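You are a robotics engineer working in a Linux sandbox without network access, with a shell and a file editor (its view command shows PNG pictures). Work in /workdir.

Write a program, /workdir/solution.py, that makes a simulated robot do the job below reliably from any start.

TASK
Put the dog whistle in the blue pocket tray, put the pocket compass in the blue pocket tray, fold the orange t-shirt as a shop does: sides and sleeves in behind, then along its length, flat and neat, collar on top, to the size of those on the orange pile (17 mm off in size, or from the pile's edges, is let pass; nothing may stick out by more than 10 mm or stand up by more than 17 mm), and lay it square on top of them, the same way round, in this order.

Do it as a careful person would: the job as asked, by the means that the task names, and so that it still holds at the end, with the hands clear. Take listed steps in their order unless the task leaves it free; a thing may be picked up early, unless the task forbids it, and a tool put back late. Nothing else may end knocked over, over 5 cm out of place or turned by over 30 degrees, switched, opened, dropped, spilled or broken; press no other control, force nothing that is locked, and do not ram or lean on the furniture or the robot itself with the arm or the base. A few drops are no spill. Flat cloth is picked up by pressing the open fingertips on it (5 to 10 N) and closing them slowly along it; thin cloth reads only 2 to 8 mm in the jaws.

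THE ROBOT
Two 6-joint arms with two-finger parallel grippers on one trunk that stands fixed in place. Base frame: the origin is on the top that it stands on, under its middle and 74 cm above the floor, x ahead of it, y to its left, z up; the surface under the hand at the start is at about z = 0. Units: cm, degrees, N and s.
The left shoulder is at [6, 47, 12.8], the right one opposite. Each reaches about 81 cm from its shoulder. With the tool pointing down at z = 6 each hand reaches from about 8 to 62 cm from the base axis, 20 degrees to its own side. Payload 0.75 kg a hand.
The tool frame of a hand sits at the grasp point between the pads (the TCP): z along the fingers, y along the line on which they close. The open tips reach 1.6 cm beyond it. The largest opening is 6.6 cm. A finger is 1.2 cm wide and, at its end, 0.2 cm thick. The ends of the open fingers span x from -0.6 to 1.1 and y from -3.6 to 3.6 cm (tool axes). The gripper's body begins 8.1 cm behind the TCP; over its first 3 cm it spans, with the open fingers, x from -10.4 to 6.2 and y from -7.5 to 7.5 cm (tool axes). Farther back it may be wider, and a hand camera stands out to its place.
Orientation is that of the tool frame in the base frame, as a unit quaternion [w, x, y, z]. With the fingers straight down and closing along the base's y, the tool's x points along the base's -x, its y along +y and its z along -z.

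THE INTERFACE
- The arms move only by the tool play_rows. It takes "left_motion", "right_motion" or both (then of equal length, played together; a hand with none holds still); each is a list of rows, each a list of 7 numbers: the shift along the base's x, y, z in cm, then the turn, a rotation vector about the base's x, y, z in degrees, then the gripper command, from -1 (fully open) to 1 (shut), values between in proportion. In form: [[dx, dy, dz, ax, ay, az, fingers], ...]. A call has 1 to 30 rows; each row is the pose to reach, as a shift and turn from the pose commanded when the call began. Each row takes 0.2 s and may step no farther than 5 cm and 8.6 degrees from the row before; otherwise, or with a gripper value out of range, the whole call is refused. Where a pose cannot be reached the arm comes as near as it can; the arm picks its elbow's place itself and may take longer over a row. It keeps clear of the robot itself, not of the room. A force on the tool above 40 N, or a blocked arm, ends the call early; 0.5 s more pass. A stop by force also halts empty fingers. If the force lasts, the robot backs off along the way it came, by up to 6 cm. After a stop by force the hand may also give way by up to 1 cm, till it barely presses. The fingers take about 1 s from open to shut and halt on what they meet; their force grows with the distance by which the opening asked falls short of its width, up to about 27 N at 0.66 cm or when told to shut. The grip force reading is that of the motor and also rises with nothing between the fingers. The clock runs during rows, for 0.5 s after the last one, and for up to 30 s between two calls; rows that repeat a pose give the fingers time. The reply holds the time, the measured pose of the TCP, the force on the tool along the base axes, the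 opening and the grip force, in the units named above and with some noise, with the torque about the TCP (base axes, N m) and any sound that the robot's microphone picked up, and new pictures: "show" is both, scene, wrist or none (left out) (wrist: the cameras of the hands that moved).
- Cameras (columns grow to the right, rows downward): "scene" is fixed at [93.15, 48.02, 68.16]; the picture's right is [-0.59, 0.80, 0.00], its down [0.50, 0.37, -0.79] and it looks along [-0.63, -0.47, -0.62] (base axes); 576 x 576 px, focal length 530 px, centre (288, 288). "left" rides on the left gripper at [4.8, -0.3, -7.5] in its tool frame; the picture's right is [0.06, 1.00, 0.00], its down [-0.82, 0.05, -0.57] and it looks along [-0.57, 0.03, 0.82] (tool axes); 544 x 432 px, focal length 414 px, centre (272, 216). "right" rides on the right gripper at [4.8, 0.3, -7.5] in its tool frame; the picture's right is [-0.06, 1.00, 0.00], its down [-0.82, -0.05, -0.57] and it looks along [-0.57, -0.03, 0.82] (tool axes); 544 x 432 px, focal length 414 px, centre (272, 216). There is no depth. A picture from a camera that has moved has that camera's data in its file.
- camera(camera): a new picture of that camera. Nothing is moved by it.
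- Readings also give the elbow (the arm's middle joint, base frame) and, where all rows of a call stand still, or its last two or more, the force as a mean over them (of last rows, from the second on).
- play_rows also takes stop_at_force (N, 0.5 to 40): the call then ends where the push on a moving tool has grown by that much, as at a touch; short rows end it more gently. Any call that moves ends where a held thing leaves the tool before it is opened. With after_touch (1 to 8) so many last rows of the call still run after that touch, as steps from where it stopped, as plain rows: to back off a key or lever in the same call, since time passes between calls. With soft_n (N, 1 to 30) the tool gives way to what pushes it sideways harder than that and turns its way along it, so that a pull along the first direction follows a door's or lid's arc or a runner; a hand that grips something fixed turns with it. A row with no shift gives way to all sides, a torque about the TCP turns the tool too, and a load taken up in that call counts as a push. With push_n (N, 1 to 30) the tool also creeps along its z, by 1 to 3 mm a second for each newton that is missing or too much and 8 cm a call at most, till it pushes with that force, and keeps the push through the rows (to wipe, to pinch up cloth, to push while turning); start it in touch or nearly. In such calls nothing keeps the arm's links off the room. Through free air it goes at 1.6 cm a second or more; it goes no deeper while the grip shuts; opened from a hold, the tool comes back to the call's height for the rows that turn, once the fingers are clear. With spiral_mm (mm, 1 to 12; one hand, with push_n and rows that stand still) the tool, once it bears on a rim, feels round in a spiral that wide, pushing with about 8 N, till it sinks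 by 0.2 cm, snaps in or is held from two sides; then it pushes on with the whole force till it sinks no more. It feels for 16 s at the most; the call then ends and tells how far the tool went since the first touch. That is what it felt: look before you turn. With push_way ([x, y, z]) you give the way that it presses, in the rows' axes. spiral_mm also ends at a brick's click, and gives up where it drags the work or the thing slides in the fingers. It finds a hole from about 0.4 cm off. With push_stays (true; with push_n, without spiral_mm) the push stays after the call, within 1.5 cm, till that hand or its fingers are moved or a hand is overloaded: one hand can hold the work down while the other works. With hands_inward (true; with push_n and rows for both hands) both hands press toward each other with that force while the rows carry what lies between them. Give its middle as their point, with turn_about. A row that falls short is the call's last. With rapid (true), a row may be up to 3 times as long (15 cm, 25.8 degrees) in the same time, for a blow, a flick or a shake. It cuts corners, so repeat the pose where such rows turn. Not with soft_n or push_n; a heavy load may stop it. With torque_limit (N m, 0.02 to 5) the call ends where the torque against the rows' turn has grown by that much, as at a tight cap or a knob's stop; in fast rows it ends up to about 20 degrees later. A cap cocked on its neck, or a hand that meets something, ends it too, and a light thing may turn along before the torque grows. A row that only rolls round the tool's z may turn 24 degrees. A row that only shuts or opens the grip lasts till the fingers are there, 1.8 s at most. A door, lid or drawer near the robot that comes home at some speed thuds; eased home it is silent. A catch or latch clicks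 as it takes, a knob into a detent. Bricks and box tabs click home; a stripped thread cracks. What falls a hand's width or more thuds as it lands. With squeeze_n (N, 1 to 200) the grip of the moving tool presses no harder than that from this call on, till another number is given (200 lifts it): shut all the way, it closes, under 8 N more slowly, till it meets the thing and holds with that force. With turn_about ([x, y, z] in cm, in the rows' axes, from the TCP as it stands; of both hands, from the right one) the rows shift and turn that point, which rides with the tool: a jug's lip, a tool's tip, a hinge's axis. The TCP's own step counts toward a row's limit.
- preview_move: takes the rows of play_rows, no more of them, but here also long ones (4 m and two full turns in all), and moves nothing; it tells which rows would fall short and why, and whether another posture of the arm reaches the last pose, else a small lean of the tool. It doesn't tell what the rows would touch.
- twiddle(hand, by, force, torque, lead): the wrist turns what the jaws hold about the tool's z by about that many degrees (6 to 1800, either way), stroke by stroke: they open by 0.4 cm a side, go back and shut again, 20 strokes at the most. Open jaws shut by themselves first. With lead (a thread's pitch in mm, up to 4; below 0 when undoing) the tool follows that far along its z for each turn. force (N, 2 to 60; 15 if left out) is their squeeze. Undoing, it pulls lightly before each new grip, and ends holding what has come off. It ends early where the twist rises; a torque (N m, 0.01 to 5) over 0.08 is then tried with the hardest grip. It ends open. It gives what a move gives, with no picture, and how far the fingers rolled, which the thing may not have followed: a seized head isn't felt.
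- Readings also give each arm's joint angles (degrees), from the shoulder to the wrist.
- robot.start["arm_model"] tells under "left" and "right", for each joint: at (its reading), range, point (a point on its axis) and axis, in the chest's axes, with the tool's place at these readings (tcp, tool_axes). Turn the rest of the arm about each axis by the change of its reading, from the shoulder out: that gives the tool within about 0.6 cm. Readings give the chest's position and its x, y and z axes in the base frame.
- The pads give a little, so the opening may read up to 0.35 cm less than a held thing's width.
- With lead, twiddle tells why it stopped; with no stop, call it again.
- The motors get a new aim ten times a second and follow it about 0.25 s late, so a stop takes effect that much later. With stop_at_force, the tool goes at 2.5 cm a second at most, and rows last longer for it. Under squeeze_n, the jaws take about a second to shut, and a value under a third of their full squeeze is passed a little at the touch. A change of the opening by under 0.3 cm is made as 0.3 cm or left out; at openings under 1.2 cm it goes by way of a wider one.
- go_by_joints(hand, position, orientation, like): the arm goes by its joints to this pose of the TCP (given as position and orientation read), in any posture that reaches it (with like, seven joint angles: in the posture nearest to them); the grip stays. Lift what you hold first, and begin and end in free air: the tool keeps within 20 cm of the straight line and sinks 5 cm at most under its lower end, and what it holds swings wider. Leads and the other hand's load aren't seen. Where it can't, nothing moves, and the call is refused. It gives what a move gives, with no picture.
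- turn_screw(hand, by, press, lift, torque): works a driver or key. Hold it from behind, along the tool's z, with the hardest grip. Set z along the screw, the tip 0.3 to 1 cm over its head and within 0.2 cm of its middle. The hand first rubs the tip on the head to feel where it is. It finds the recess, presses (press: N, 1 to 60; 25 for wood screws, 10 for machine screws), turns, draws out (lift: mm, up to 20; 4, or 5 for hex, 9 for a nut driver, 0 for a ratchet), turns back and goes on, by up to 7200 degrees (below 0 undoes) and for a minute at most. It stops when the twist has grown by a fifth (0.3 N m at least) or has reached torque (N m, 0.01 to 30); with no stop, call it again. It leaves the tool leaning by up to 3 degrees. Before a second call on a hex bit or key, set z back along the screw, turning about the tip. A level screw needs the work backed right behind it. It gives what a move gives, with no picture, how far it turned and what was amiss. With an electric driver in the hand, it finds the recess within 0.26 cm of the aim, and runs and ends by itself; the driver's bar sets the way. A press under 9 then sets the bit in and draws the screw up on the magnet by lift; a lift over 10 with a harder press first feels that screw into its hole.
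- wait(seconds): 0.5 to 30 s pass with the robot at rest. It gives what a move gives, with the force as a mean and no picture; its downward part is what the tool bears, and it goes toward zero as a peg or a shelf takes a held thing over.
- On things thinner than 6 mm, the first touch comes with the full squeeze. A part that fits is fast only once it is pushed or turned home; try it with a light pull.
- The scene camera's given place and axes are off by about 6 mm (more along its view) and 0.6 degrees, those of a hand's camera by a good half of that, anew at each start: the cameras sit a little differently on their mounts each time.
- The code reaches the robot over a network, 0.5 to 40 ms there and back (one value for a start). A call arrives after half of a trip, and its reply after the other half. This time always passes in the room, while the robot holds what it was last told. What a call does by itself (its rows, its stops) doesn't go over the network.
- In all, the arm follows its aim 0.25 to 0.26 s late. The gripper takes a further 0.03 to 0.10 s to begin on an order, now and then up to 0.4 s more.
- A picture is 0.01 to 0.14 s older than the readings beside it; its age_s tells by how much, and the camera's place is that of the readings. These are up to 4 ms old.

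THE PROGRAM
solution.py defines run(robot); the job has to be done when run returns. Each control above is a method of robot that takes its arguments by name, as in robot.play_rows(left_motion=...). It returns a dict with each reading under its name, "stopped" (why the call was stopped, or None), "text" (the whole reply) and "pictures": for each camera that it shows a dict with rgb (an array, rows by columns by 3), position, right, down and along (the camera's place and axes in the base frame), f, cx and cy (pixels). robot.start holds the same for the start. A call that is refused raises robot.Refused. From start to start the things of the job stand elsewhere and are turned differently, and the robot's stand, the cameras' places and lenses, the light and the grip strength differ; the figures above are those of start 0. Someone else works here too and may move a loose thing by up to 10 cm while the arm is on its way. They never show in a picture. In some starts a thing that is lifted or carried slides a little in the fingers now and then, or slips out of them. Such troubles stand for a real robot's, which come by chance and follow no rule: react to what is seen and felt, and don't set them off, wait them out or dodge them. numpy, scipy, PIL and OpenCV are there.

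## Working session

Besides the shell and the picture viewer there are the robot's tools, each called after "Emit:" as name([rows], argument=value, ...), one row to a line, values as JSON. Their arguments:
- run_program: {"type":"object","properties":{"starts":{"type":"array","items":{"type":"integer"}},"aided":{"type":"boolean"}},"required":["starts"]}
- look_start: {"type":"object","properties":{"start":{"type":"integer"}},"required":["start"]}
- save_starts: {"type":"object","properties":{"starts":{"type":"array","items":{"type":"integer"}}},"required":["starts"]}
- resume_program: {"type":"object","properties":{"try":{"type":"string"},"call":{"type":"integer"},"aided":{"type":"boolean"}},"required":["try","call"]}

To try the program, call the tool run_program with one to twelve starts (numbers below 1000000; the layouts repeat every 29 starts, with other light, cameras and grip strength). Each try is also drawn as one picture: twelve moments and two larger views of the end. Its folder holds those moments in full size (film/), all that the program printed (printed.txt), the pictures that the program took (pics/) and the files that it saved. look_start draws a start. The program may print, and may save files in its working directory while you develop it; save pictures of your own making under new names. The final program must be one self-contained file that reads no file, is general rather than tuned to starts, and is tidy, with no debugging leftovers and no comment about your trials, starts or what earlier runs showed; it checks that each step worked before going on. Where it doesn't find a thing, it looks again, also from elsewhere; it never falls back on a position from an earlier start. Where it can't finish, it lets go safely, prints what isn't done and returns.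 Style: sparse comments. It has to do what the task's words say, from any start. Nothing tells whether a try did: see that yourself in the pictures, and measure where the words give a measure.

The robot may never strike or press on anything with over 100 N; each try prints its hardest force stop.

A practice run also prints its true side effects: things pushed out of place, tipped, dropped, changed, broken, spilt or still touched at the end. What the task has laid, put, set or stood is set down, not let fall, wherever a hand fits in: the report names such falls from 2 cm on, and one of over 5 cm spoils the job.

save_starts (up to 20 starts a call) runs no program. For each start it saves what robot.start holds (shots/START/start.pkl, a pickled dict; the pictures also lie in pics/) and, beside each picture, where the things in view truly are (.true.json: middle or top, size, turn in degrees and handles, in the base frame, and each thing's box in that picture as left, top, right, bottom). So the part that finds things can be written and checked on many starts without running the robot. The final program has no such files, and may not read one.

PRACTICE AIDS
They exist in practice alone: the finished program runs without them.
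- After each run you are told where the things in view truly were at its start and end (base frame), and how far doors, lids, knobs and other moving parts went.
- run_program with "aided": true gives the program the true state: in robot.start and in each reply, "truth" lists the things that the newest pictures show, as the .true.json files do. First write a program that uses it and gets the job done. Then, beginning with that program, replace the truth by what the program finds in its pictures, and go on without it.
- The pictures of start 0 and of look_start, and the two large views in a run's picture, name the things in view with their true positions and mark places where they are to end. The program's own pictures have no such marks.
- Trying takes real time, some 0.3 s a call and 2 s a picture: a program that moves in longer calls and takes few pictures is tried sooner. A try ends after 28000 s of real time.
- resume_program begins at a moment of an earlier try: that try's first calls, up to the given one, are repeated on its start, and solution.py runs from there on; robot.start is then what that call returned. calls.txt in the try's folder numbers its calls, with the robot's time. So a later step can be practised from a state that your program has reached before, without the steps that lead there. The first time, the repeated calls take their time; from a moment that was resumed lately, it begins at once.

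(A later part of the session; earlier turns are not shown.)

```bash
cd /workdir && cat dev/cloth.py dev/fold.py
```

```text
TIPS = 1.6


@dataclass(frozen=True)
class Grip:
    """A pinch at the cloth's edge: one fingertip stands `depth` inside the edge, the other on the table."""
    edge: np.ndarray
    inward: np.ndarray
    depth: float = 2.8
    skew: float = 60.0

    def held(self):
        return self.edge + self.depth * self.inward

    def closing(self, pose):
        """The way along which the fingers close, pointing into the cloth."""
        way = left_of(along(pose.yaw))
        return way * np.sign(way @ self.inward)

    def askew(self, pose, way):
        return wrap(heading(self.closing(pose)) - heading(way), 180)


def tips_of(pose):
    return pose.p + TIPS * pose.axes()[:, 2]


def posed(tips, yaw, lean, gap=0.0):
    pose = Pose(tips, yaw, vec(*lean), gap)
    return pose.to(tips - TIPS * pose.axes()[:, 2])


def above(hand, pose, height):
    return eased(hand, pose.up(height))


def clear_of_each_other(choices):
    """From each hand's costed poses the cheapest that leave room between the arms, or None."""
    ranked = [sorted(found, key=lambda f: f[0])[:50] for found in choices.values()]
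    for choice in sorted(product(*ranked), key=lambda c: sum(f[0] for f in c)):
        poses = {h: f[1] for h, f in zip(choices, choice)}
        if len(poses) == 1 or (room(poses) > 2 and room({h: above(h, q, 9) for h, q in poses.items()}) > 2):
            return poses
    return None


def pinch_choices(hand, grip, then, flip):
    b, gap = bearing(hand, grip.edge), grip.depth + 1.0
    for skew, half_turn in product(np.arange(-grip.skew, grip.skew + 1, 10), (90, 270)):
        closing = along(heading(grip.inward) + skew)
        yaw = b + wrap(heading(closing) + half_turn - b)
        askew = 0 if flip is None else wrap(heading(closing) - heading(flip), 180)
        awkward = (skew / (25 if flip is None else 50)) ** 2 + (askew / 35) ** 2 + 0.004 * abs(yaw - b)
        awkward += 0.2 * max(0, abs(yaw + then - 2 * askew - b) - 130)
        for lean in range(-30, 49, 6) if abs(askew) < 62 else ():
            pose = posed(at(grip.held() - gap / 2 * closing, 0.01 * abs(lean)), yaw, lean * along(yaw), gap)
            effort = max(strain(hand, pose), strain(hand, pose.to(pose.p + at(gap / 2 * closing, 0))), 0)
            if effort <= 2:
                yield effort + awkward + (lean / 25) ** 2, pose


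def pinch_poses(grips, then=0.0, flip=None):
    """Poses with both fingertips on the table, from which the cloth can be turned by `then` and flipped along `flip`."""
    return clear_of_each_other({h: list(pinch_choices(h, g, then, flip)) for h, g in grips.items()})


def come_down(arms, poses):
    idle = [h for h in HANDS if h not in poses and arms.aim[h].gap > 0]
    arms.go(raised(arms, [*poses, *idle], 14), parked(*idle, *(h for h in poses if len(poses) > 1 and arms.aim[h].p[2] > 33)) or {},
            {h: above(h, q, 9) for h, q in poses.items()}, {**{h: q.up(2.8) for h, q in poses.items()}, "pace": 3.5})
    arms.settle(poses, 0.35, (1, 1, 0))


def pinch(arms, grips, poses):
    """Presses the open fingertips down and closes the outer one up to the one that stands on the cloth."""
    if poses is None:
        raise Mishap("the cloth is out of reach")
    come_down(arms, poses)
    shut = {h: q.to(q.p + at(SHIFT * q.gap * grips[h].closing(q), 0)).but(gap=0) for h, q in poses.items()}
    arms.move({h: q.up(0.1) for h, q in poses.items()}, {**poses, "rows": 3}, {h: poses[h].blend(q, 0.3).but(gap=0) for h, q in shut.items()},
              {**shut, "rows": 2}, shut, push_n=6, push_way=[0, 0, -1])
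    check_hold(arms, poses)


SHIFT = 0.4


def check_hold(arms, hands):
    if min(arms.gap(h) for h in hands) < 0.05:
        raise Mishap("a hand has no cloth in it")


def tipped(hand, tips, yaw, lean=(0.0, 0.0), gap=0.0):
    """The pose that has the fingertips at a point; the hand leans as far as it must to keep clear and to reach."""
    pose = posed(tips, yaw, lean, gap)
    for k, post in enumerate((vec(0, 0), SHOULDER[hand][:2])):
        for _ in range(16):
            if cramp(hand, pose)[k] > 0:
                pose = posed(tips, yaw, pose.lean + 3 * unit(post - tips[:2]), gap)
    return posed(tips, yaw, eased(hand, pose).lean, gap)


def guided(arms, tracks, turns=None, leans=None):
    """Legs that take the fingertips along their tracks while the hands turn and change over to the given leans."""
    def pose(hand, tips, t):
        now = arms.aim[hand]
        return tipped(hand, tips, now.yaw + t * (turns or {}).get(hand, 0), (1 - t) * now.lean + t * (leans or {}).get(hand, vec(0, 0)))
    count = len(next(iter(tracks.values())))
    return [{h: pose(h, track[i], (i + 1) / count) for h, track in tracks.items()} for i in range(count)]


def abreast(middles, across, span):
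    """Tracks for both hands, `span` apart on either side of a middle track."""
    across = np.broadcast_to(across, (len(middles), 2))
    return {h: [p + at(side * span / 2 * a, 0) for p, a in zip(middles, across)] for h, side in zip(HANDS, (1, -1))}


def release_choices(hand, tips, yaw, inward):
    for tilt, side in product((35, 25, 15, 0, -15, -30), range(-48, 49, 6)):
        pose = posed(tips, yaw, tilt * inward + side * left_of(inward))
        effort = max(strain(hand, pose), strain(hand, pose.to(pose.p - at(2 * inward, -0.5))), 0)
        if effort <= 2:
            yield effort + (35 - tilt) / 12 + (side / 25) ** 2, pose


def release_poses(ends, yaws, inwards):
    """Poses that point the fingers toward the cloth as far as can be, so that what they hold falls flat."""
    return clear_of_each_other({h: list(release_choices(h, ends[h], yaws[h], inwards[h])) for h in ends})


def let_go(arms, ways, stroke=2.5, gap=1.8):
    """Opens each hand a little while it strokes on along its way, and lifts it."""
    def leg(on, up):
        return {h: tipped(h, tips_of(arms.aim[h]) + at(on * way, up), arms.aim[h].yaw, arms.aim[h].lean, gap) for h, way in ways.items()}
    arms.move(leg(0, 0), {**leg(stroke, 0.6), "rows": 2}, leg(stroke, 9))


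def hoist(arms, middle, across, span, leans=None, twists=None):
    """Lifts the cloth between the hands till it hangs below `middle`, with the line between them along `across`."""
    left, right = (tips_of(arms.aim[h]) for h in HANDS)
    start, turn = (left + right) / 2, wrap(heading(across) - heading(left - right))
    steps = np.linspace(0, 1, 6)[1:]
    middles = [at(start + t * (middle - start), start[2] + t ** 0.7 * (middle - start)[2]) for t in steps]
    widths = [(1 - t) * norm(left - right) / span + t for t in steps]
    tracks = abreast(middles, [w * along(heading(left - right) + t * turn) for t, w in zip(steps, widths)], span)
    arms.move(*guided(arms, tracks, {h: turn + (twists or {}).get(h, 0) for h in HANDS}, leans), pace=4.4)
    check_hold(arms, HANDS)


ARC = ((1, 1), (0.83, 0.9), (0.64, 0.75), (0.42, 0.55), (0.22, 0.35), (0.08, 0.16), (0, 0))


def sweep(end, way, height, travel):
    """Points of a track that comes down to `end` from `height` above it and `travel` before it."""
    return [end + at(-back * travel * way, up * height) for back, up in ARC]


def give_up_hold(arms):
    """Lowers whatever is held to the table's middle and lets it go."""
    held = [h for h in HANDS if arms.aim[h].gap == 0 and arms.gap(h) > 0.05 and arms.aim[h].p[2] > 6]
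    for h in HANDS:
        if h not in held:
            arms.move({h: arms.aim[h].but(gap=4)}, {h: raised(arms, [h], 14)[h].but(gap=4)})
            arms.go(parked(h))
    if held:
        tips = {h: tips_of(arms.aim[h]) for h in held}
        shift = vec(28, 10) - np.mean(list(tips.values()), 0)[:2]
        arms.move(*[{h: tipped(h, at(p[:2] + shift, z or p[2]), arms.aim[h].yaw, arms.aim[h].lean) for h, p in tips.items()} for z in (None, 2.5)])
        let_go(arms, {h: vec(0, 0) for h in held})


@dataclass(frozen=True)
class Site:
    pile: Box
    front: float
    right: float


def free_side(pile, tray):
    """The least y at which cloth lies clear of the pile and the tray."""
    return max(box.point(*(box.size / 2 * (a, b)))[1] for box in (pile, tray) for a in (-1, 1) for b in (-1, 1))


def look_over(arms, site, centre, distance=64):
    """The loose shirt, seen from above and again wherever a finger or the picture's edge cuts it off."""
    shots = []
    for hand in ("left", "right", "left"):
        hand = hand if centre[1] < 20 else "left"
        arms.go(raised(arms, HANDS, 12), {**parked(other(hand)), hand: view_pose(hand, centre, distance, arms.aim[hand])})
        shots.append(arms.look(hand))
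        sheet = Sheet(shots, site.pile)
        if sheet.area > 100 and sheet.cut < 1.5:
            break
        centre = np.median(sheet.gaps, 0) if sheet.area > 100 else vec(32, 30 - 20 * len(shots))
        distance = 50
    if sheet.area < 100:
        raise Unfinished("the t-shirt is not to be seen")
    return sheet


def lay_crosswise(arms, site, span):
    """Hangs the shirt up between the hands and lays it down trailing, toward the trunk."""
    track = sweep(vec(19, max(site.right + 4, -13) + span / 2, 1), vec(-1, 0), 35, 37)
    hoist(arms, track[0], vec(0, 1), span)
    arms.move(*guided(arms, abreast(track[1:], vec(0, 1), span)), pace=4.4)
    check_hold(arms, HANDS)
    let_go(arms, {"left": vec(0, 1), "right": vec(0, -1)})


def take(arms, grips, then=0.0, flip=None):
    poses = pinch_poses(grips, then, flip)
    pinch(arms, grips, poses)
    return poses


def shake_out(arms, site, end):
    """Trails the shirt from one end, takes the far tip as well and lays it down stretched between the two."""
    take(arms, {"left": Grip(*end[:2], 3.2)})
    goal = vec(min(34, site.front - 20), 52, 2.5)
    track = sweep(goal, vec(0, 1), 51, 56)
    start = tips_of(arms.aim["left"])
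    arms.move(*guided(arms, {"left": [at(0.7 * start + 0.3 * track[0], 30), *track]}), pace=4.4)
    tag('bundle')
    bundle = Sheet([survey(arms, "right", vec(goal[0], 14), 56)], site.pile)
    check_hold(arms, ["left"])
    tips = bundle.corners() if bundle.area > 50 else []
    if not tips:
        raise Mishap("the far tip is not to be seen")
    tip, inward, _ = max(tips, key=lambda c: norm(c[0] - goal[:2]))
    take(arms, {"right": Grip(tip, inward)})
    lay_crosswise(arms, site, min(45, norm(tip - goal[:2]) + 4))


def cuff_of(sheet, lie, side, within=8):
    across, down = lie.axes() * [[side], [1]]
    return sheet.corner(lie.place(CUFF * (side, 1)), -across, within)


def hem_of(sheet, lie, side, within=6):
    across, down = lie.axes() * [[side], [1]]
    return sheet.corner(lie.place(HEM * (side, 1)), -unit(across + down), within)


def by_hand(corners, depth=2.8):
    """Grips for two corners, the left hand taking the one that lies nearer to it."""
    if any(c is None for c in corners):
        return None
    corners = sorted(corners, key=lambda c: norm(c[0] - SHOULDER["left"][:2]) - norm(c[0] - SHOULDER["right"][:2]))
    return {h: Grip(*c[:2], depth) for h, c in zip(HANDS, corners)}


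def turn_needed(grips):
    return wrap(90 - heading(grips["left"].edge - grips["right"].edge))


def lay_by_cuffs(arms, site, sheet, lie):
    grips = by_hand([cuff_of(sheet, lie, side, 9) for side in (1, -1)])
    poses = grips and norm(grips["left"].edge - grips["right"].edge) > 36 and pinch_poses(grips, turn_needed(grips))
    if poses:
        pinch(arms, grips, poses)
        lay_crosswise(arms, site, 45)
    return bool(poses)


def flat_hem(sheet, lie):
    """Grips for the hem's corners, if the lower body lies flat."""
    grips = by_hand([hem_of(sheet, lie, side, 8) for side in (1, -1)])
    if grips and matched(lie, sheet, part(vec(0, 43), 20)) > 0.55 and 27 < norm(grips["left"].edge - grips["right"].edge) < 35:
        return grips
    return None


def lay_by_hem(arms, site, grips):
    """Lifts the shirt by its hem and lays it down on its other face, the hem by the trunk."""
    line = grips["left"].held() - grips["right"].held()
    poses = take(arms, grips, turn_needed(grips), left_of(line))
    twists = {h: -grips[h].askew(q, left_of(line)) for h, q in poses.items()}
    y, span = max(6, site.right + 23), norm(line) + 1.2
    hoist(arms, vec(58, y, 46), vec(0, 1), span, twists=twists)
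    tag('hang'); arms.look('scene')
    tracks = abreast([vec(58, y, 42.5), *sweep(vec(14.5, y, 0.8), vec(-1, 0), 37.5, 42)], vec(0, 1), span)
    inwards = {h: along(twists[h]) for h in HANDS}
    ends = release_poses({h: t[-1] for h, t in tracks.items()}, {h: arms.aim[h].yaw + twists[h] for h in HANDS}, inwards)
    arms.move(*guided(arms, tracks, twists, ends and {h: q.lean for h, q in ends.items()}), pace=4.8)
    check_hold(arms, HANDS)
    peek(arms, HANDS)
    let_go(arms, {h: -way for h, way in inwards.items()}, 2.0)


def page_turn(start, end, rise=0.7, count=8):
    """A track over a fold line, low enough not to lift what stays on the table."""
    height = rise * norm((end - start)[:2]) / 2 + 0.6
    return [start + (end - start) * (1 - np.cos(a)) / 2 + height * np.sin(a) * UP for a in np.linspace(0, np.pi, count + 1)[1:]]


def mirrored(v, normal):
    return v - 2 * (v @ normal) * normal


def fold_over(arms, grips, line, way, height=1.0, spread=0.0):
    """Turns what the hands pinch over the line through the point `line` that runs across `way`; false if they can't."""
    poses = pinch_poses(grips, flip=way)
    if not poses:
        return False
    centre = np.mean([g.held() for g in grips.values()], 0)
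    ends = {h: at(line + mirrored(g.held() + spread * unit(g.held() - centre) - line, way), height) for h, g in grips.items()}
    turns = {h: -2 * grips[h].askew(q, way) for h, q in poses.items()}
    inwards = {h: mirrored(grips[h].closing(q), way) for h, q in poses.items()}
    final = release_poses(ends, {h: q.yaw + turns[h] for h, q in poses.items()}, inwards)
    if not final:
        return False
    log('* fold', {h: (round(q.yaw), q.lean.round(), round(turns[h]), final[h].lean.round()) for h, q in poses.items()})
    pinch(arms, grips, poses)
    peek(arms, grips)
    tracks = {h: page_turn(at(grips[h].held() + spread * unit(grips[h].held() - centre), 0.3), end) for h, end in ends.items()}
    arms.move(*guided(arms, tracks, turns, {h: q.lean for h, q in final.items()}), pace=3.2)
    arms.settle(poses, 0.4, (1, 1, 0))
    check_hold(arms, poses)
    peek(arms, grips)
    let_go(arms, {h: -inward for h, inward in inwards.items()}, 2.0)
    return True


def fold_side(arms, sheet, lie, side, half, both=True):
    """Folds one side with its sleeve over the back."""
    across, down = lie.axes() * [[side], [1]]
    sleeve = [c for c in sheet.corners() if (c[0] - lie.top) @ down < 26 and (c[0] - lie.top) @ across > 16]
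    points = sheet.outline(1)[0]
    points = points[(points - lie.top) @ down < 26]
    cuff = max(sleeve, key=lambda c: c[0] @ (across - 0.3 * down), default=(points[(points @ across).argmax()], -across))
    hem = hem_of(sheet, lie, side)
    if hem is None:
        raise Mishap("the side does not lie flat")
    own, line = HANDS[int(across[1] < 0)], lie.top + half * across
    cuff, hem = Grip(*cuff[:2]), Grip(hem[0], -unit(across + down))
    if both and side < 0 and fold_over(arms, {own: cuff, other(own): hem}, line, -across):
        return
    for grip in (hem, cuff):
        if not any(fold_over(arms, {h: grip}, line, -across) for h in (own, other(own))):
            raise Mishap("the side is out of reach")
        tag('step'); arms.look('scene')


def strip_of(sheet, down):
    """The box round the cloth, with its axis near `down`."""
    box = box_round(GRID[sheet.cells])
    if abs(box.axis @ down) < 0.7:
        box = Box(box.centre, left_of(box.axis), box.size[::-1])
    return replace(box, axis=box.axis * np.sign(box.axis @ down))


def reach_of(sheet, box, aside=None, ahead=None):
    """The least and greatest extent of the cloth along the box at `aside`, or across it at `ahead`."""
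    local = box.local(GRID[sheet.cells])
    k, place = (1, aside) if ahead is None else (0, ahead)
    run = local[np.abs(local[:, k] - place) < 1, 1 - k]
    if not len(run):
        raise Mishap("the shirt is not folded straight")
    return np.percentile(run, 0.5), np.percentile(run, 99.5)


def fold_length(arms, sheet, strip, length=22.2):
    """Folds the hem up to the shoulders."""
    down, grips = strip.axis, {}
    for h, edge, side in zip(HANDS, reach_of(sheet, strip, ahead=strip.size[0] / 2 - 4), (1, -1)):
        aside = edge + 2.4 * side
        grips[h] = Grip(strip.point(reach_of(sheet, strip, aside)[1], aside), -down, 3.0, 10)
    if not fold_over(arms, grips, strip.point(length - strip.size[0] / 2, 0), -down, 2.0, 0.6):
        raise Mishap("the hem is out of reach")


def on_edge(hand, tip, yaw, inward, tilt, gap):
    """The tilted pose that has the lower fingertip at a point."""
    tips = tip + gap / 2 * at(np.cos(np.radians(tilt)) * inward, np.sin(np.radians(tilt)))
    poses = [posed(tips, yaw, tilt * inward + lean * along(yaw), gap) for lean in sorted(range(-20, 41, 4), key=abs)]
    return min(poses, key=lambda q: max(strain(hand, q), strain(hand, q.to(q.p + at(4 * inward, 0))), 0))


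def scoop(arms, edges, inwards, yaw, tilt, gap, depth):
    """Slides a finger of each hand along the table under an edge and closes on it."""
    outside = {h: on_edge(h, at(edges[h] - 1.5 * inwards[h], 0), yaw, inwards[h], tilt, gap) for h in HANDS}
    inside = {h: q.to(q.p + at((depth + 1.5) * inwards[h], 0)) for h, q in outside.items()}
    log('* scoop strain', [round(strain(h, q[h])) for q in (outside, inside) for h in HANDS])
    come_down(arms, outside)
    arms.move({h: q.up(0.1) for h, q in outside.items()}, {**outside, "rows": 4}, {**inside, "pace": 0.8}, inside, push_n=3, push_way=[0, 0, -1])
    peek(arms, HANDS)
    arms.move({h: arms.aim[h].but(gap=0) for h in HANDS})
    peek(arms, HANDS)
    check_hold(arms, HANDS)


def lay_on_pile(arms, sheet, packet, pile, style, behind=5.5):
    """Takes all layers from both sides behind the shoulders, and lays the packet over on to the pile."""
    down, ahead = packet.axis, behind - packet.size[0] / 2
    across = -left_of(down)
    sides = reach_of(sheet, packet, ahead=ahead)
    edges, inwards = dict(zip(HANDS, (packet.point(ahead, s) for s in sides))), {"left": -across, "right": across}
    tilt, gap, depth = style
    if depth > 0:
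        scoop(arms, edges, inwards, heading(-down), tilt, gap, depth)
    else:
        poses = {h: on_edge(h, at(edges[h] - 1.0 * inwards[h], 0), heading(-down), inwards[h], tilt, gap) for h in HANDS}
        log('* pinch strain', [round(strain(h, poses[h])) for h in HANDS])
        come_down(arms, poses)
        arms.move({h: q.up(0.1) for h, q in poses.items()}, {**poses, "rows": 4}, push_n=7, push_way=[0, 0, -1])
        peek(arms, HANDS)
        shut = {h: posed(at(edges[h] + (0.8 * gap - 1.5) * inwards[h], 0), q.yaw, q.lean) for h, q in poses.items()}
        arms.move({h: poses[h].blend(q, 0.25).but(gap=0) for h, q in shut.items()}, {**shut, "rows": 3}, shut, push_n=7, push_way=[0, 0, -1])
        peek(arms, HANDS)
        check_hold(arms, HANDS)
    left, right = (tips_of(arms.aim[h]) for h in HANDS)
    span, hang = min(sides[1] - sides[0] - 4.0, norm(left - right) + 2), packet.size[0] - behind
    log('* span', span, norm(left - right))
    rolls = {"left": -90, "right": 90}
    hoist(arms, at((left + right)[:2] / 2 + 0.7 * hang * down, hang + 6.5), across, span, {h: 35 * way for h, way in inwards.items()}, rolls)
    across = left_of(pile.axis)
    inwards = {"left": -across, "right": across}
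    track = sweep(at(pile.point(ahead, 0), 4.2 + 1.5), -pile.axis, hang + 0.5, hang + 2.5)
    hoist(arms, track[0], across, span, {h: 35 * way for h, way in inwards.items()})
    peek(arms, HANDS)
    arms.move(*guided(arms, abreast(track[1:], across, span), {h: 0.8 * r for h, r in rolls.items()}, {h: 28 * way for h, way in inwards.items()}), pace=3.2)
    arms.settle(HANDS, 0.4, (1, 1, 0))
    check_hold(arms, HANDS)
    peek(arms, HANDS)
    let_go(arms, {h: -way for h, way in inwards.items()}, 4.5, 2.6)


def slide_pile(arms, pile, goal, top=4.2):
    """Presses the open fingertips on the pile and steers it over the table."""
    turn = wrap(heading(goal.axis) - heading(pile.axis))
    start, end = (tipped("right", at(box.point(2, 1), top), heading(pile.axis) + t, gap=OPEN) for box, t in ((pile, 0), (goal, turn)))
    end = posed(tips_of(end), end.yaw, start.lean, OPEN)
    come_down(arms, {"right": start})
    arms.move({"right": start.up(0.1)}, {"right": start, "rows": 4}, {"right": end, "pace": 1.5}, {"right": end}, push_n=5, push_way=[0, 0, -1])
    arms.go(raised(arms, ["right"], 18))
```

```bash
cd /workdir && cat dev/shirt.py dev/e15.py dev/dev.py
```

```text
# Half the flat shirt as (across, down from the collar's tips), from the neck round to the middle of the hem.
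HALF = np.array([(0, 1.3), (3, 1.0), (5.4, 0), (14, 4.9), (25.2, 12.5), (19.5, 20.4), (16, 19.1), (15.75, 43), (0, 43)])
CUFF, HEM = HALF[4], HALF[7]


def resampled(polygon, step=0.5):
    """Evenly spaced points on a closed line, with their outward normals and the corner each lies past."""
    ring = np.vstack([polygon, polygon[:1]])
    run = np.r_[0, np.cumsum(np.linalg.norm(np.diff(ring, axis=0), axis=1))]
    at_run = np.arange(0, run[-1], step)
    points = np.stack([np.interp(at_run, run, ring[:, k]) for k in range(2)], 1)
    way = np.roll(points, -2, 0) - np.roll(points, 2, 0)
    way *= np.sign(cv2.contourArea(np.float32(points), True)) / (np.linalg.norm(way, axis=1, keepdims=True) + 1e-9)
    return points, way[:, ::-1] * (1, -1), np.searchsorted(run, at_run, "right") - 1


PATTERN, PATTERN_NORMALS, _ = resampled(np.vstack([HALF, HALF[-2:0:-1] * (-1, 1)]))


class Sheet:
    """The loose shirt as it lies: its cells, and the points and normals of its outline where that is in view."""

    def __init__(self, shots, pile, z=0.4):
        points, normals, ink = [np.zeros((0, 2))], [np.zeros((0, 2))], [0]
        votes = seen = 0
        for shot in shots:
            cloth, hidden = shot.cloth(), shot.hidden()
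            votes, seen = votes + shot.cam.plan(cloth & ~hidden, z), seen + shot.cam.plan(~hidden, z)
            printed = shot.cam.plan(shot.printed() & grown(cloth, -4) & ~hidden, z) > 0.5
            ink.append((printed & (pile.outside(GRID) > 5)).sum() * CELL ** 2)
            for ring in cv2.findContours(cloth.astype(np.uint8), cv2.RETR_EXTERNAL, cv2.CHAIN_APPROX_NONE)[0]:
                if len(ring) > 40:
                    ring = ring[:, 0]
                    p, n, source = resampled(shot.cam.ground(ndimage.gaussian_filter1d(ring.astype(float), 1.5, 0, mode="wrap"), z))
                    keep = ~grown(hidden, 3)[ring[source, 1], ring[source, 0]] & (pile.outside(p) > 2.5) & (np.abs(p - (30, 0)) < 70).all(1)
                    points.append(p[keep])
                    normals.append(n[keep])
        self.points, self.normals, self.ink = np.vstack(points), np.vstack(normals), max(ink)
        found = pieces((votes > 0.55 * np.maximum(seen, 1)) & (pile.outside(GRID) > 2.5), 300)
        self.cells = sum(found, np.zeros(GRID.shape[:2], bool))
        self.gaps = np.vstack([GRID[grown(self.cells, 3) & (seen < 0.5)], vec(-99, 0)])
        self.cut = len(self.gaps) * CELL / 3
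        self.area = self.cells.sum() * CELL ** 2

    def outline(self, scale):
        """Points round the cloth, with the arms that reach `scale` cm along the outline from each and its normals."""
        ring = max(cv2.findContours(self.cells.T.astype(np.uint8), cv2.RETR_EXTERNAL, cv2.CHAIN_APPROX_NONE)[0], key=len)
        points, normals, _ = resampled(CORNER + CELL * ndimage.gaussian_filter1d(ring[:, 0].astype(float), 1.5, 0, mode="wrap"))
        return points, [np.roll(points, k * int(2 * scale), 0) - points for k in (1, -1)], normals

    def corners(self):
        """The outline's corners, each as its tip, the way into the cloth and its angle."""
        points, (a, b), normals = self.outline(3.5)
        opening = np.degrees(np.arccos(np.clip((a * b).sum(1) / (np.linalg.norm(a, axis=1) * np.linalg.norm(b, axis=1) + 1e-9), -1, 1)))
        opening[((a + b) * normals).sum(1) > 0] = 180
        sharp = np.flatnonzero((opening == ndimage.minimum_filter1d(opening, 11, mode="wrap")) & (opening < 130))
        return [(points[k], unit(a[k] + b[k]), opening[k]) for k in sharp if np.linalg.norm(self.gaps - points[k], axis=1).min() > 1.5]

    def corner(self, near, inward, within):
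        """The corner that best fits a place and a way into the cloth, if there is one."""
        fitting = [c for c in self.corners() if norm(c[0] - near) < within and c[1] @ inward > 0.3]
        return min(fitting, key=lambda c: norm(c[0] - near) / within + c[2] / 120 - c[1] @ inward, default=None)

    def lobes(self):
        """What sticks out between two notches of the outline, the narrowest first: its tip and the way into it."""
        points, (a, b), normals = self.outline(2)
        hollow = ((a + b) * normals).sum(1)
        notches = np.flatnonzero((hollow == ndimage.maximum_filter1d(hollow, 9, mode="wrap")) & (hollow > 0.85))
        found = []
        for first, last in zip(notches, np.roll(notches, -1)):
            arc = np.roll(points, -first, 0)[:(last - first - 1) % len(points) + 2]
            height = np.abs((arc - arc[0]) @ left_of(unit(arc[-1] - arc[0])))
            if height.max() > 1.5:
                tip = arc[height.argmax()]
                found.append((len(arc), tip, unit((arc[0] + arc[-1]) / 2 - tip)))
        return [f[1:] for f in sorted(found, key=lambda f: f[0])]


@dataclass(frozen=True)
class Lie:
    """Where the flat pattern lies: the middle between the collar's tips, and the heading down the shirt."""
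    top: np.ndarray
    turn: float

    def axes(self):
        return np.array([along(self.turn - 90), along(self.turn)])

    def place(self, uv):
        return self.top + np.asarray(uv) @ self.axes()

    def local(self, points):
        return (points - self.top) @ self.axes().T

    def paired(self, sheet, within, pattern=(PATTERN, PATTERN_NORMALS)):
        tree = cKDTree(np.c_[self.local(sheet.points), 1.5 * within * sheet.normals @ self.axes().T])
        distance, index = tree.query(np.c_[pattern[0], 1.5 * within * pattern[1]])
        return distance < within + 0.2, index

    def refined(self, sheet, pattern=(PATTERN, PATTERN_NORMALS)):
        lie = self
        for within in (2.5, 2.0, 1.5, 1.0, 1.0, 0.7):
            hit, index = lie.paired(sheet, within, pattern)
            arm, normal = pattern[0][hit] @ lie.axes(), pattern[1][hit] @ lie.axes()
            slope = np.c_[normal, np.radians(arm[:, 0] * normal[:, 1] - arm[:, 1] * normal[:, 0])]
            off = ((sheet.points[index[hit]] - lie.top - arm) * normal).sum(1)
            step = np.linalg.solve(slope.T @ slope + 0.5 * np.eye(3), slope.T @ off)
            lie = Lie(lie.top + step[:2], lie.turn + step[2])
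        return lie


def best_lie(sheet):
    """The place of the flat pattern that explains most of the outline."""
    guesses = []
    for turn in range(0, 360, 5):
        axes = Lie(vec(0, 0), turn).axes()
        i, j = np.nonzero(sheet.normals[::2] @ (PATTERN_NORMALS[::2] @ axes).T > 0.96)
        votes = blur(np.histogram2d(*(sheet.points[::2][i] - PATTERN[::2][j] @ axes).T, 160, [(-50, 110), (-60, 100)])[0], 0.8)
        guesses.append((votes.max(), turn, np.unravel_index(votes.argmax(), votes.shape) + vec(-49.5, -59.5)))
    lies = [Lie(top, turn).refined(sheet) for _, turn, top in sorted(guesses, key=lambda g: -g[0])[:14]]
    return max(lies, key=lambda lie: matched(lie, sheet))


def part(near, radius):
    keep = np.linalg.norm(PATTERN - near, axis=1) < radius
    return PATTERN[keep], PATTERN_NORMALS[keep]


def matched(lie, sheet, pattern=(PATTERN, PATTERN_NORMALS), within=0.8):
    """The share of the pattern's outline that is found in the pictures."""
    return float(lie.paired(sheet, within, pattern)[0].mean())


def find_pile(shots, table):
    """The pile's outline, its axis pointing from the collars to the fold, and its height."""
    views = [s for s in shots if s.cam.p[2] > 35 and s.name != "scene"]
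    boxes = [(box_round(GRID[p]), p) for p in pieces(orange_cells(views, 3.0), 3000)]
    boxes = [(p.sum() * CELL ** 2 / b.size.prod(), b) for b, p in boxes if table.holds(b.centre)]
    if not boxes or max(b[0] for b in boxes) < 0.8:
        raise Unfinished("the pile of folded shirts is not to be seen")
    return max(boxes, key=lambda b: b[0])[1]


ORDER = [0, 5, 6, 9, 10, 11, 16, 21, 22, 25, 26, 2]
K = ORDER.index(START % 29) if START % 29 in ORDER else 0


def see(A, site, name, centre, distance=64):
    tag(name)
    sheet = look_over(A, site, centre, distance)
    true_shirt(A)
    return sheet


def flatten(A, site, centre):
    rng, cuffs = np.random.default_rng(1), 0
    for attempt in range(4):
        sheet = see(A, site, f'flat{attempt}', centre, 64 if attempt else 46)
        lie = best_lie(sheet)
        log('* area', round(sheet.area), 'cut', round(sheet.cut), 'ink', round(sheet.ink), 'lie', lie.top, round(lie.turn), 'match', round(matched(lie, sheet), 2), 't', A.last['clock'])
        centre = vec(32, 12)
        try:
            hem = attempt and flat_hem(sheet, lie)
            if hem and abs(wrap(lie.turn)) < 60:
                log('* hem lay')
                lay_by_hem(A, site, hem)
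                return
            if cuffs < 2 and not hem and sheet.ink < 10 and matched(lie, sheet) > 0.33 and lay_by_cuffs(A, site, sheet, lie):
                log('* cuffs')
                cuffs += 1
                continue
            cuffs = 0
            ends = sheet.lobes()[:1] if attempt == 0 else [c for c in (cuff_of(sheet, lie, s) for s in (1, -1)) if c is not None and matched(lie, sheet) > 0.33]
            ends = [e for e in ends if pinch_poses({'left': Grip(*e[:2])})] or [e for e in sheet.corners() if pinch_poses({'left': Grip(*e[:2])})]
            end = min(ends, key=lambda e: e[0][1]) if hem or sheet.ink >= 10 else ends[rng.integers(len(ends))]
            log('* shake', end[0])
            shake_out(A, site, end)
        except Mishap as e:
            log('* MISHAP', e)
            give_up_hold(A)
    raise Unfinished('not flat')


def pile_truth(A):
    A.look('scene')
    T = sorted([t for t in A.truth if t['name'].startswith('folded')], key=lambda t: -t['centre'][2])
    return Box(vec(*T[0]["centre"][:2]), along(T[0]["yaw"] - 90), vec(22.9, 18.9))


def folding(A, site, pile):
    sheet = see(A, site, 'spread', vec(33, 8))
    lie = best_lie(sheet)
    log('* spread', round(sheet.area), 'ink', round(sheet.ink), 'lie', lie.top, round(lie.turn), 'match', round(matched(lie, sheet), 2))
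    if abs(wrap(lie.turn - 180)) > 25:
        return
    for n, side in enumerate((-1, 1)):
        fold_side(A, sheet, lie, side, 9.45, K % 3 != 0)
        sheet = see(A, site, f'side{n}', vec(33, 8))
    strip = strip_of(sheet, lie.axes()[1])
    log('* strip', strip, sheet.area)
    fold_length(A, sheet, strip)
    sheet = see(A, site, 'packet', strip.point(-10, 0), 46)
    packet = strip_of(sheet, strip.axis)
    log('* packet', packet, sheet.area)
    home = pile_truth(A)
    goal = Box(vec(27.5, packet.centre[1] - 23), vec(1, 0), home.size)
    slide_pile(A, home, goal)
    pile = pile_truth(A)
    log('* pile', pile)
    lay_on_pile(A, sheet, packet, pile, [(45, 3.2, 2.5), (48, 4.0, 3.5), (18, 4.6, 0), (35, 4.6, 2.0)][K % 4])
    tag('piled')
    A.go(raised(A, HANDS, 16), parked(*HANDS))
    survey(A, 'right', pile.centre, 45)
    true_shirt(A)
    slide_pile(A, pile, home, 5.6)
    tag('back')
    survey(A, 'right', home.centre, 45)
    true_shirt(A)


def trial(robot):
    A = Arms(Spy(robot))
    tag('cal')
    shots = first_look(A)
    log('errors', A.cal.errors, np.round([A.cal.tip_doubt(h) for h in HANDS], 2))
    table = Table(shots)
    pile = find_pile(shots, table)
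    pile = replace(pile, axis=pile.axis * np.sign(pile.axis[0]))
    tag('stow')
    tray = stow(A, shots, table)
    site = Site(pile, table.edge, free_side(pile, tray))
    log('*', site)
    flatten(A, site, middle(Sheet([s for s in shots if s.cam.p[2] > 35], pile).cells))
    folding(A, site, pile)

import os, time, pickle, re, traceback
LOG = open("log.txt", "w") if os.path.exists("printed.txt") else None
START = int(re.findall(r"start(\d+)", os.getcwd())[-1]) if "start" in os.getcwd() else -1
T0 = time.time()


def log(*a):
    print(*a, file=LOG, flush=True)


np.set_printoptions(precision=1, suppress=True)
_move, _settle, _look = Arms.move, Arms.settle, Arms.look
NSHOT = [0]
TAG = [""]


def tag(t):
    TAG[0] = t
    log("==", t)


def state(A, hands, what):
    L = A.last
    log(f" t={L['clock']} r={time.time()-T0:.0f} {what} " + " | ".join(
        f"{h[0]} p={A.read(h).p} e={A.read(h).p - A.aim[h].p} tr={A.trim[h]} F={vec(*L[h + '_force']).round()} w={A.gap(h)}" for h in hands))
    if L["stopped"]: log("   STOP", L["stopped"][:200])
    for l in L["text"].split("\n"):
        if "out of reach" in l or "sound" in l: log("   ", l[:220])


def move(self, *legs, **options):
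    try:
        _move(self, *legs, **options)
    finally:
        state(self, [h for h in HANDS if any(h in l for l in legs)], "push" if "push_n" in options else "move")


def settle(self, hands, *a, **k):
    t = self.last["clock"]
    _settle(self, hands, *a, **k)
    if self.last["clock"] != t: state(self, hands, "settle")


class Spy:
    def __init__(self, robot):
        self._r = robot

    def __getattr__(self, k):
        return getattr(self._r, k)

    def camera(self, camera):
        self.reply = self._r.camera(camera=camera)
        return self.reply


def look(self, name):
    shot = _look(self, name)
    r = {**self.last, **self.robot.reply}
    self.truth = r.get("truth")
    pickle.dump(dict(cam=name, state={k: v for k, v in r.items() if k not in ("pictures", "arm_model", "truth")}, pic=r["pictures"][name],
                     truth=self.truth, tag=TAG[0], errors=self.cal.errors), open(f"shot{NSHOT[0]:03d}.pkl", "wb"))
    pickle.dump({k: getattr(self, k) for k in ("way", "trim", "sent")} | dict(errors=self.cal.errors, aim={h: vars(q) for h, q in self.aim.items()}), open(f"arms{NSHOT[0]:03d}.pkl", "wb"))
    log(f"   shot {NSHOT[0]} {name} {TAG[0]} t={r['clock']}")
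    NSHOT[0] += 1
    return shot


Arms.move, Arms.settle, Arms.look = move, settle, look


def true_shirt(A, cam="scene"):
    A.look(cam)
    t = [t for t in A.truth if t["name"] == "orange t-shirt"][0]
    log("   shirt", {k: t[k] for k in ("own_corners", "neck", "lies_open", "top_z")})
    return np.array(t["own_corners"]), np.array(t["neck"]), np.array(t["centre"])


def truth(A, name):
    return [t for t in A.robot.start.get("truth", []) if t["name"] == name]


def resumed(robot, folder, n):
    A = Arms.__new__(Arms)
    d = pickle.load(open(f"/workdir/runs/{folder}/arms{n:03d}.pkl", "rb"))
    A.robot, A.last, A.settled, A.cal = Spy(robot), robot.start, True, Calibration()
    A.cal.errors, A.way, A.trim, A.sent = d["errors"], d["way"], d["trim"], d["sent"]
    A.aim = {h: Pose(**q) for h, q in d["aim"].items()}
    A.look("scene")
    T = [t for t in A.truth if t["name"].startswith("folded")]
    T.sort(key=lambda t: -t["centre"][2])
    return A, Box(vec(*T[0]["centre"][:2]), along(T[0]["yaw"] - 90), vec(22.9, 18.9))


def run(robot):
    try:
        trial(robot)
    except Exception:
        log(traceback.format_exc())
        print("EXC", traceback.format_exc().splitlines()[-1][:100])



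def peek(arms, hands):
    old = TAG[0]
    TAG[0] = 'peek'
    for h in (*hands, 'scene'):
        arms.look(h)
    TAG[0] = old
```

```bash
cd /workdir && cat dev/see.py dev/things.py; sed -n 1,75p dev/cal.py
```

```text
def pieces(mask, least=1):
    labels, count = ndimage.label(mask)
    sizes = np.bincount(labels.ravel(), minlength=count + 1)
    return [labels == i for i in np.argsort(-sizes) if i and sizes[i] >= least]


def filled(mask):
    hull = np.zeros(mask.shape, np.uint8)
    cv2.fillConvexPoly(hull, cv2.convexHull(cv2.findNonZero(mask.astype(np.uint8))), 1)
    return hull > 0


def footprint(shot, mask, height):
    """The table cells under an upright thing of this height with this silhouette."""
    return (shot.cam.plan(mask, 0.1 * height) > 0.5) & (shot.cam.plan(mask, 0.9 * height) > 0.5)


@dataclass(frozen=True)
class Box:
    centre: np.ndarray
    axis: np.ndarray
    size: np.ndarray

    def local(self, points):
        return (points - self.centre) @ np.array([self.axis, left_of(self.axis)]).T

    def point(self, ahead, aside):
        return self.centre + ahead * self.axis + aside * left_of(self.axis)

    def outside(self, points):
        return (np.abs(self.local(points)) - self.size / 2).max(-1)


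def box_round(points):
    centre, size, turn = cv2.minAreaRect(np.float32(points))
    return Box(vec(*centre), along(turn + 90 * (size[1] > size[0])), vec(max(size), min(size)))


def sightings(shot, kind):
    """Footprints of all that is wholly in view and looks like a thing of this kind."""
    if kind == "whistle":
        mask, height, areas = shot.dark() & (np.abs(shot.tint).max(-1) < 0.3), 1.8, (2.5, 13)
    elif kind == "compass":
        mask, height, areas = grown(grown(shot.brass() | ((shot.grey > 0.2) & grown(shot.brass(), 12)), 2), -2), 1.8, (11, 27)
    else:
        mask, height, areas = grown(grown(shot.blue(), 4), -4), 2.8, (110, 210)
    hidden, cloth, found = shot.hidden(), grown(shot.orange(), 4), []
    for piece in pieces(mask, 25)[:12]:
        if (piece & hidden).sum() > 0.012 * piece.sum() or (kind != "tray" and (piece & cloth).sum() > 0.2 * piece.sum()):
            continue
        cells = footprint(shot, piece if kind == "whistle" else filled(piece), height)
        if areas[0] < cells.sum() * CELL ** 2 < areas[1] and box_round(GRID[cells]).size[0] < 2.2 * areas[1] ** 0.5:
            found.append(cells)
    return found


def middle(cells):
    return GRID[cells].mean(0)


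def agreed(shots, kind, table):
    """The sighting that most others agree with."""
    found = [c for s in shots for c in sightings(s, kind) if table.holds(middle(c))]
    if not found:
        return None
    spots = np.array([middle(c) for c in found])
    return found[int(np.argmax([np.exp(-np.linalg.norm(spots - p, axis=1) / 2).sum() for p in spots]))]


class Table:
    def __init__(self, shots):
        bare = sum(s.cam.plan(grown(s.bare(), 3)) for s in shots)
        other = sum(s.cam.plan(~(grown(s.bare(), 6) | s.hidden() | s.orange() | s.blue())) for s in shots)
        score = np.cumsum((bare - other)[:, np.abs(GRID[0, :, 1]) < 45].sum(1))
        self.edge = GRID[int(score.argmax()), 0, 0]

    def holds(self, p):
        return -6 < p[0] < self.edge and abs(p[1]) < 70 and norm(p) > 7


def orange_cells(shots, z):
    seen = sum(s.cam.plan(~s.hidden(), z) for s in shots)
    return sum(s.cam.plan(s.cloth() & ~s.hidden(), z) for s in shots) > 0.6 * np.maximum(seen, 1)


PARKED = {"left": vec(24, 42, 32), "right": vec(24, -40, 32)}


def other(hand):
    return HANDS[hand == "left"]


def parked(*hands):
    return {h: facing(h, PARKED[h]) for h in hands}


def raised(arms, hands, z):
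    return {h: eased(h, arms.aim[h].to(arms.aim[h].p, max(z, arms.aim[h].p[2]))) for h in hands}


def survey(arms, hand, target, distance=60):
    arms.go(raised(arms, [hand], 16), {hand: view_pose(hand, target, distance, arms.aim[hand])})
    return arms.look(hand)


def first_look(arms):
    """Pictures from many postures, for the calibration and for finding the things."""
    shots = [Shot(name, arms.robot.start) for name in arms.robot.start["pictures"]]
    rng = np.random.default_rng(0)
    stations = [((22, 17, 20), 70), ((42, 17, 22), -100), ((30, 16, 24), -10)]
    for attempt in range(3):
        for (x, y, z), roll in stations:
            spots = {h: vec(x, y * side, z) for h, side in zip(HANDS, (1, -1))}
            arms.go({h: facing(h, p, bearing(h, p) + roll * np.sign(p[1])) for h, p in spots.items()})
            shots += [arms.look(h) for h in HANDS]
        if attempt == 0:
            arms.go({h: view_pose(h, vec(30, 30 * side), 58, arms.aim[h]) for h, side in zip(HANDS, (1, -1))})
            shots += [arms.look(name) for name in (*HANDS, "scene")]
            for h in HANDS:
                shots.append(survey(arms, h, vec(34, 0), 56))
                arms.go(parked(h))
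        arms.calibrate(shots)
        if max(arms.cal.tip_doubt(h) for h in HANDS) < 0.35:
            break
        stations = [(rng.uniform((18, 15, 18), (42, 20, 30)), rng.uniform(-100, 100)) for _ in range(3)]
    return shots


def search(arms, kind, table):
    for spot in ((36, -8), (36, -34), (44, -20), (24, 10), (44, 12)):
        cells = agreed([survey(arms, "right", vec(*spot), 52)], kind, table)
        if cells is not None:
            return cells
    raise Unfinished(f"the {kind} is not to be seen")


def close_look(arms, kind, guess, table):
    """Looks at the thing from near by, and searches for it if it has gone."""
    for _ in range(3):
        if guess is None:
            guess = middle(search(arms, kind, table))
        for distance in (42, 52) if kind == "tray" else (27,):
            shot = survey(arms, "right", guess, distance)
            found = [c for c in sightings(shot, kind) if table.holds(middle(c))]
            if found:
                return shot, min(found, key=lambda c: norm(middle(c) - guess))
        guess = None
    raise Unfinished(f"the {kind} is not to be seen from near by")


def square_lean(hand, p, yaw, gap):
    """The pose with the least lean that keeps both fingertips at one height."""
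    poses = [Pose(p, yaw, lean * along(yaw), gap) for lean in sorted(range(-28, 49, 2), key=abs)]
    return min(poses, key=lambda q: max(0, strain(hand, q)))


def grasp_for(shot, cells):
    depth = blur(ndimage.distance_transform_edt(cells), 1)
    centre = GRID[depth > depth.max() - 0.5].mean(0)
    own = GRID[cells] - centre
    busy = shot.cam.plan((shot.dark() | shot.brass() | shot.blue()) & ~shot.hidden(), 1.0) > 0.5
    others = GRID[busy & ~grown(cells, 5)] - centre
    best = (np.inf, None)
    for roll in range(-90, 91, 10):
        yaw = bearing("right", centre) + roll
        across = left_of(along(yaw))
        span = (own @ across)[np.abs(own @ along(yaw)) < 1.1]
        gap = min(OPEN, np.ptp(span) + 2.4)
        pose = square_lean("right", at(centre, 1.9), yaw, gap)
        crowd = ((np.abs(others @ along(yaw)) < 1.6) & (np.abs(others @ across) < gap / 2 + 1.2)).sum()
        cost = np.ptp(span) + 0.1 * crowd + max(0, strain("right", pose)) + 0.03 * norm(pose.lean) + 0.003 * abs(roll)
        best = min(best, (cost, pose), key=lambda b: b[0])
    return best[1]


def pick_up(arms, kind, guess, table):
    shot, cells = close_look(arms, kind, guess, table)
    pose = grasp_for(shot, cells)
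    arms.go({"right": pose.up(6)}, {"right": pose.up(2.6), "pace": 3})
    arms.settle(["right"], 0.25, (1, 1, 0))
    arms.move({"right": pose, "rows": 2})
    arms.settle(["right"], 0.3)
    shut = pose.but(gap=0)
    arms.move({"right": shut}, {"right": shut.up(10)})
    return pose, GRID[cells]


def put_in_tray(arms, grasp, outline, tray, end):
    """Sets the held thing down at one end of the tray; false if it was lost on the way."""
    best = (np.inf, None)
    width = arms.gap("right")
    for turn in range(-170, 171, 10):
        spin = turned((0, 0, turn))[:2, :2]
        lean = spin @ grasp.lean * min(1, 24 / (norm(grasp.lean) + 1e-6))
        fingers = np.outer((-1, 1), left_of(along(grasp.yaw))) * (width / 2 + 1.5)
        body = np.vstack([outline - grasp.p[:2], fingers]) @ spin.T
        local = tray.local(body + tray.centre)
        low, high = local.min(0), local.max(0)
        spot = tray.point(*(vec(end * tray.size[0] * 0.22, 0) - (low + high) / 2))
        pose = Pose(at(spot, grasp.p[2] + 0.5), grasp.yaw + turn, lean, 0)
        cost = (high - low)[0] + 2 * max(0, (high - low)[1] - tray.size[1] + 2) + max(0, strain("right", pose))
        best = min(best, (cost + 0.02 * abs(wrap(pose.yaw - bearing("right", spot))), pose), key=lambda b: b[0])
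    pose = best[1]
    arms.go({"right": pose.up(9)}, {"right": pose.up(3.5), "pace": 3})
    if arms.gap("right") < 0.25:
        return False
    arms.settle(["right"], 0.3, (1, 1, 0))
    arms.move({"right": pose, "rows": 3})
    arms.settle(["right"], 0.4)
    loose = pose.but(gap=min(OPEN, arms.gap("right") + 1.2))
    arms.move({"right": loose, "rows": 2}, {"right": loose.up(9)})
    return True


def in_tray(shot, kind, tray):
    inside = tray.outside(shot.cam.ground(np.stack(np.mgrid[:shot.grey.shape[0], :shot.grey.shape[1]][::-1], -1), 1.5)) < 0
    plain = np.abs(shot.tint).max(-1) < 0.25
    looks = (plain & (shot.grey < -0.45) if kind == "whistle" else shot.brass() | (plain & (shot.grey > -0.1)))
    cells = shot.cam.plan(grown(looks & inside, -1), 1.5) > 0.5
    return cells.sum() * CELL ** 2 > (1.2 if kind == "whistle" else 7)


def stow(arms, shots, table):
    found = {kind: agreed(shots, kind, table) for kind in ("whistle", "compass", "tray")}
    places = {kind: None if cells is None else middle(cells) for kind, cells in found.items()}

    def see_tray():
        shot, cells = close_look(arms, "tray", places["tray"], table)
        places["tray"] = middle(cells)
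        return shot, box_round(GRID[cells])

    for kind, end in (("whistle", -1), ("compass", 1)):
        for _ in range(5):
            tray = see_tray()[1]
            tray = replace(tray, axis=tray.axis * np.sign(tray.axis @ found.setdefault("axis", tray.axis)))
            try:
                grasp, outline = pick_up(arms, kind, places[kind], table)
                places[kind] = grasp.p[:2]
                if arms.gap("right") > 0.25:
                    put_in_tray(arms, grasp, outline, tray, end)
            except Mishap:
                places[kind] = arms.aim["right"].p[:2]
            shot, tray = see_tray()
            if in_tray(shot, kind, tray):
                break
        else:
            raise Unfinished(f"the {kind} is not in the tray")
    return tray


CELL = 0.25
CORNER = vec(-10, -75)
GRID = CORNER + CELL * np.stack(np.mgrid[:320, :600], -1)


def blur(image, sigma):
    return cv2.GaussianBlur(np.asarray(image, np.float32), (0, 0), sigma)


def disc(radius):
    return cv2.getStructuringElement(cv2.MORPH_ELLIPSE, (2 * radius + 1,) * 2)


def grown(mask, by):
    return (cv2.dilate if by > 0 else cv2.erode)(mask.astype(np.uint8), disc(abs(by))) > 0


@dataclass(frozen=True)
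class Camera:
    p: np.ndarray
    axes: np.ndarray
    f: float
    centre: np.ndarray

    def pixel(self, points, z=None):
        if z is not None:
            points = np.concatenate([points, np.full(np.shape(points)[:-1] + (1,), z)], -1)
        q = (points - self.p) @ self.axes
        return self.centre + self.f * q[..., :2] / np.maximum(q[..., 2:], 1e-3)

    def ground(self, pixels, z=0.0):
        ray = (np.asarray(pixels) - self.centre) / self.f @ self.axes[:, :2].T + self.axes[:, 2]
        return self.p[:2] + ray[..., :2] * (z - self.p[2]) / np.minimum(ray[..., 2:], -1e-3)

    def plan(self, image, z=0.0):
        """The image laid on the table's grid, as if all in it were at height z."""
        u = np.clip(self.pixel(GRID, z), -9, 9999).astype(np.float32)
        return cv2.remap(np.asarray(image, np.float32), u[..., 0], u[..., 1], cv2.INTER_LINEAR)


class Shot:
    def __init__(self, name, reply):
        pic = reply["pictures"][name]
        self.name, self.rgb = name, np.asarray(pic["rgb"])
        self.given = Camera(vec(*pic["position"]), np.array([pic["right"], pic["down"], pic["along"]], float).T,
                            pic["f"], vec(pic["cx"], pic["cy"]) - 0.5)
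        self.cam = self.given
        self.tool = tool_reading(reply, name) if name in HANDS else None
        light = np.log(blur(self.rgb, 1.2) + 4)
        self.grey = light.mean(-1)
        self.tint = light[..., ::2] - light[..., 1:2]
        spot = self.given.ground(np.stack(np.mgrid[:self.rgb.shape[0], :self.rgb.shape[1]][::-1], -1))
        likely = (np.abs(spot - (25, 0)) < (25, 50)).all(-1) & (np.abs(self.tint).max(-1) < 0.3) & (self.grey > 4.1)
        if likely.sum() > 500:
            self.tint -= np.median(self.tint[likely], 0)
        self.grey -= np.median(self.grey[likely]) if likely.sum() > 500 else 5.0

    def bare(self):
        smooth = np.hypot(*np.gradient(blur(self.grey, 1.5))) < 0.012
        return grown((np.linalg.norm(self.tint, axis=-1) < 0.06) & (np.abs(self.grey) < 0.35) & smooth, -3)

    def orange(self):
        red, blue = np.moveaxis(self.tint, -1, 0)
        sure = grown(grown((red > 0.48) & (blue < -0.25) & (red > -0.38 * blue) & (self.grey > -1.7), -1), 1)
        return sure | (grown(sure, 3) & (red - blue > 0.62) & (blue < -0.15))

    def printed(self):
        red, blue = np.moveaxis(self.tint, -1, 0)
        return grown(grown((red < 0.4) & (blue < -0.25) & (self.grey < -0.65) & (self.grey > -1.5), -1), 1)

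    def cloth(self):
        orange = self.orange()
        return ndimage.binary_fill_holes(ndimage.binary_propagation(orange, mask=orange | grown(self.printed(), 1) & grown(orange, 14)))
```

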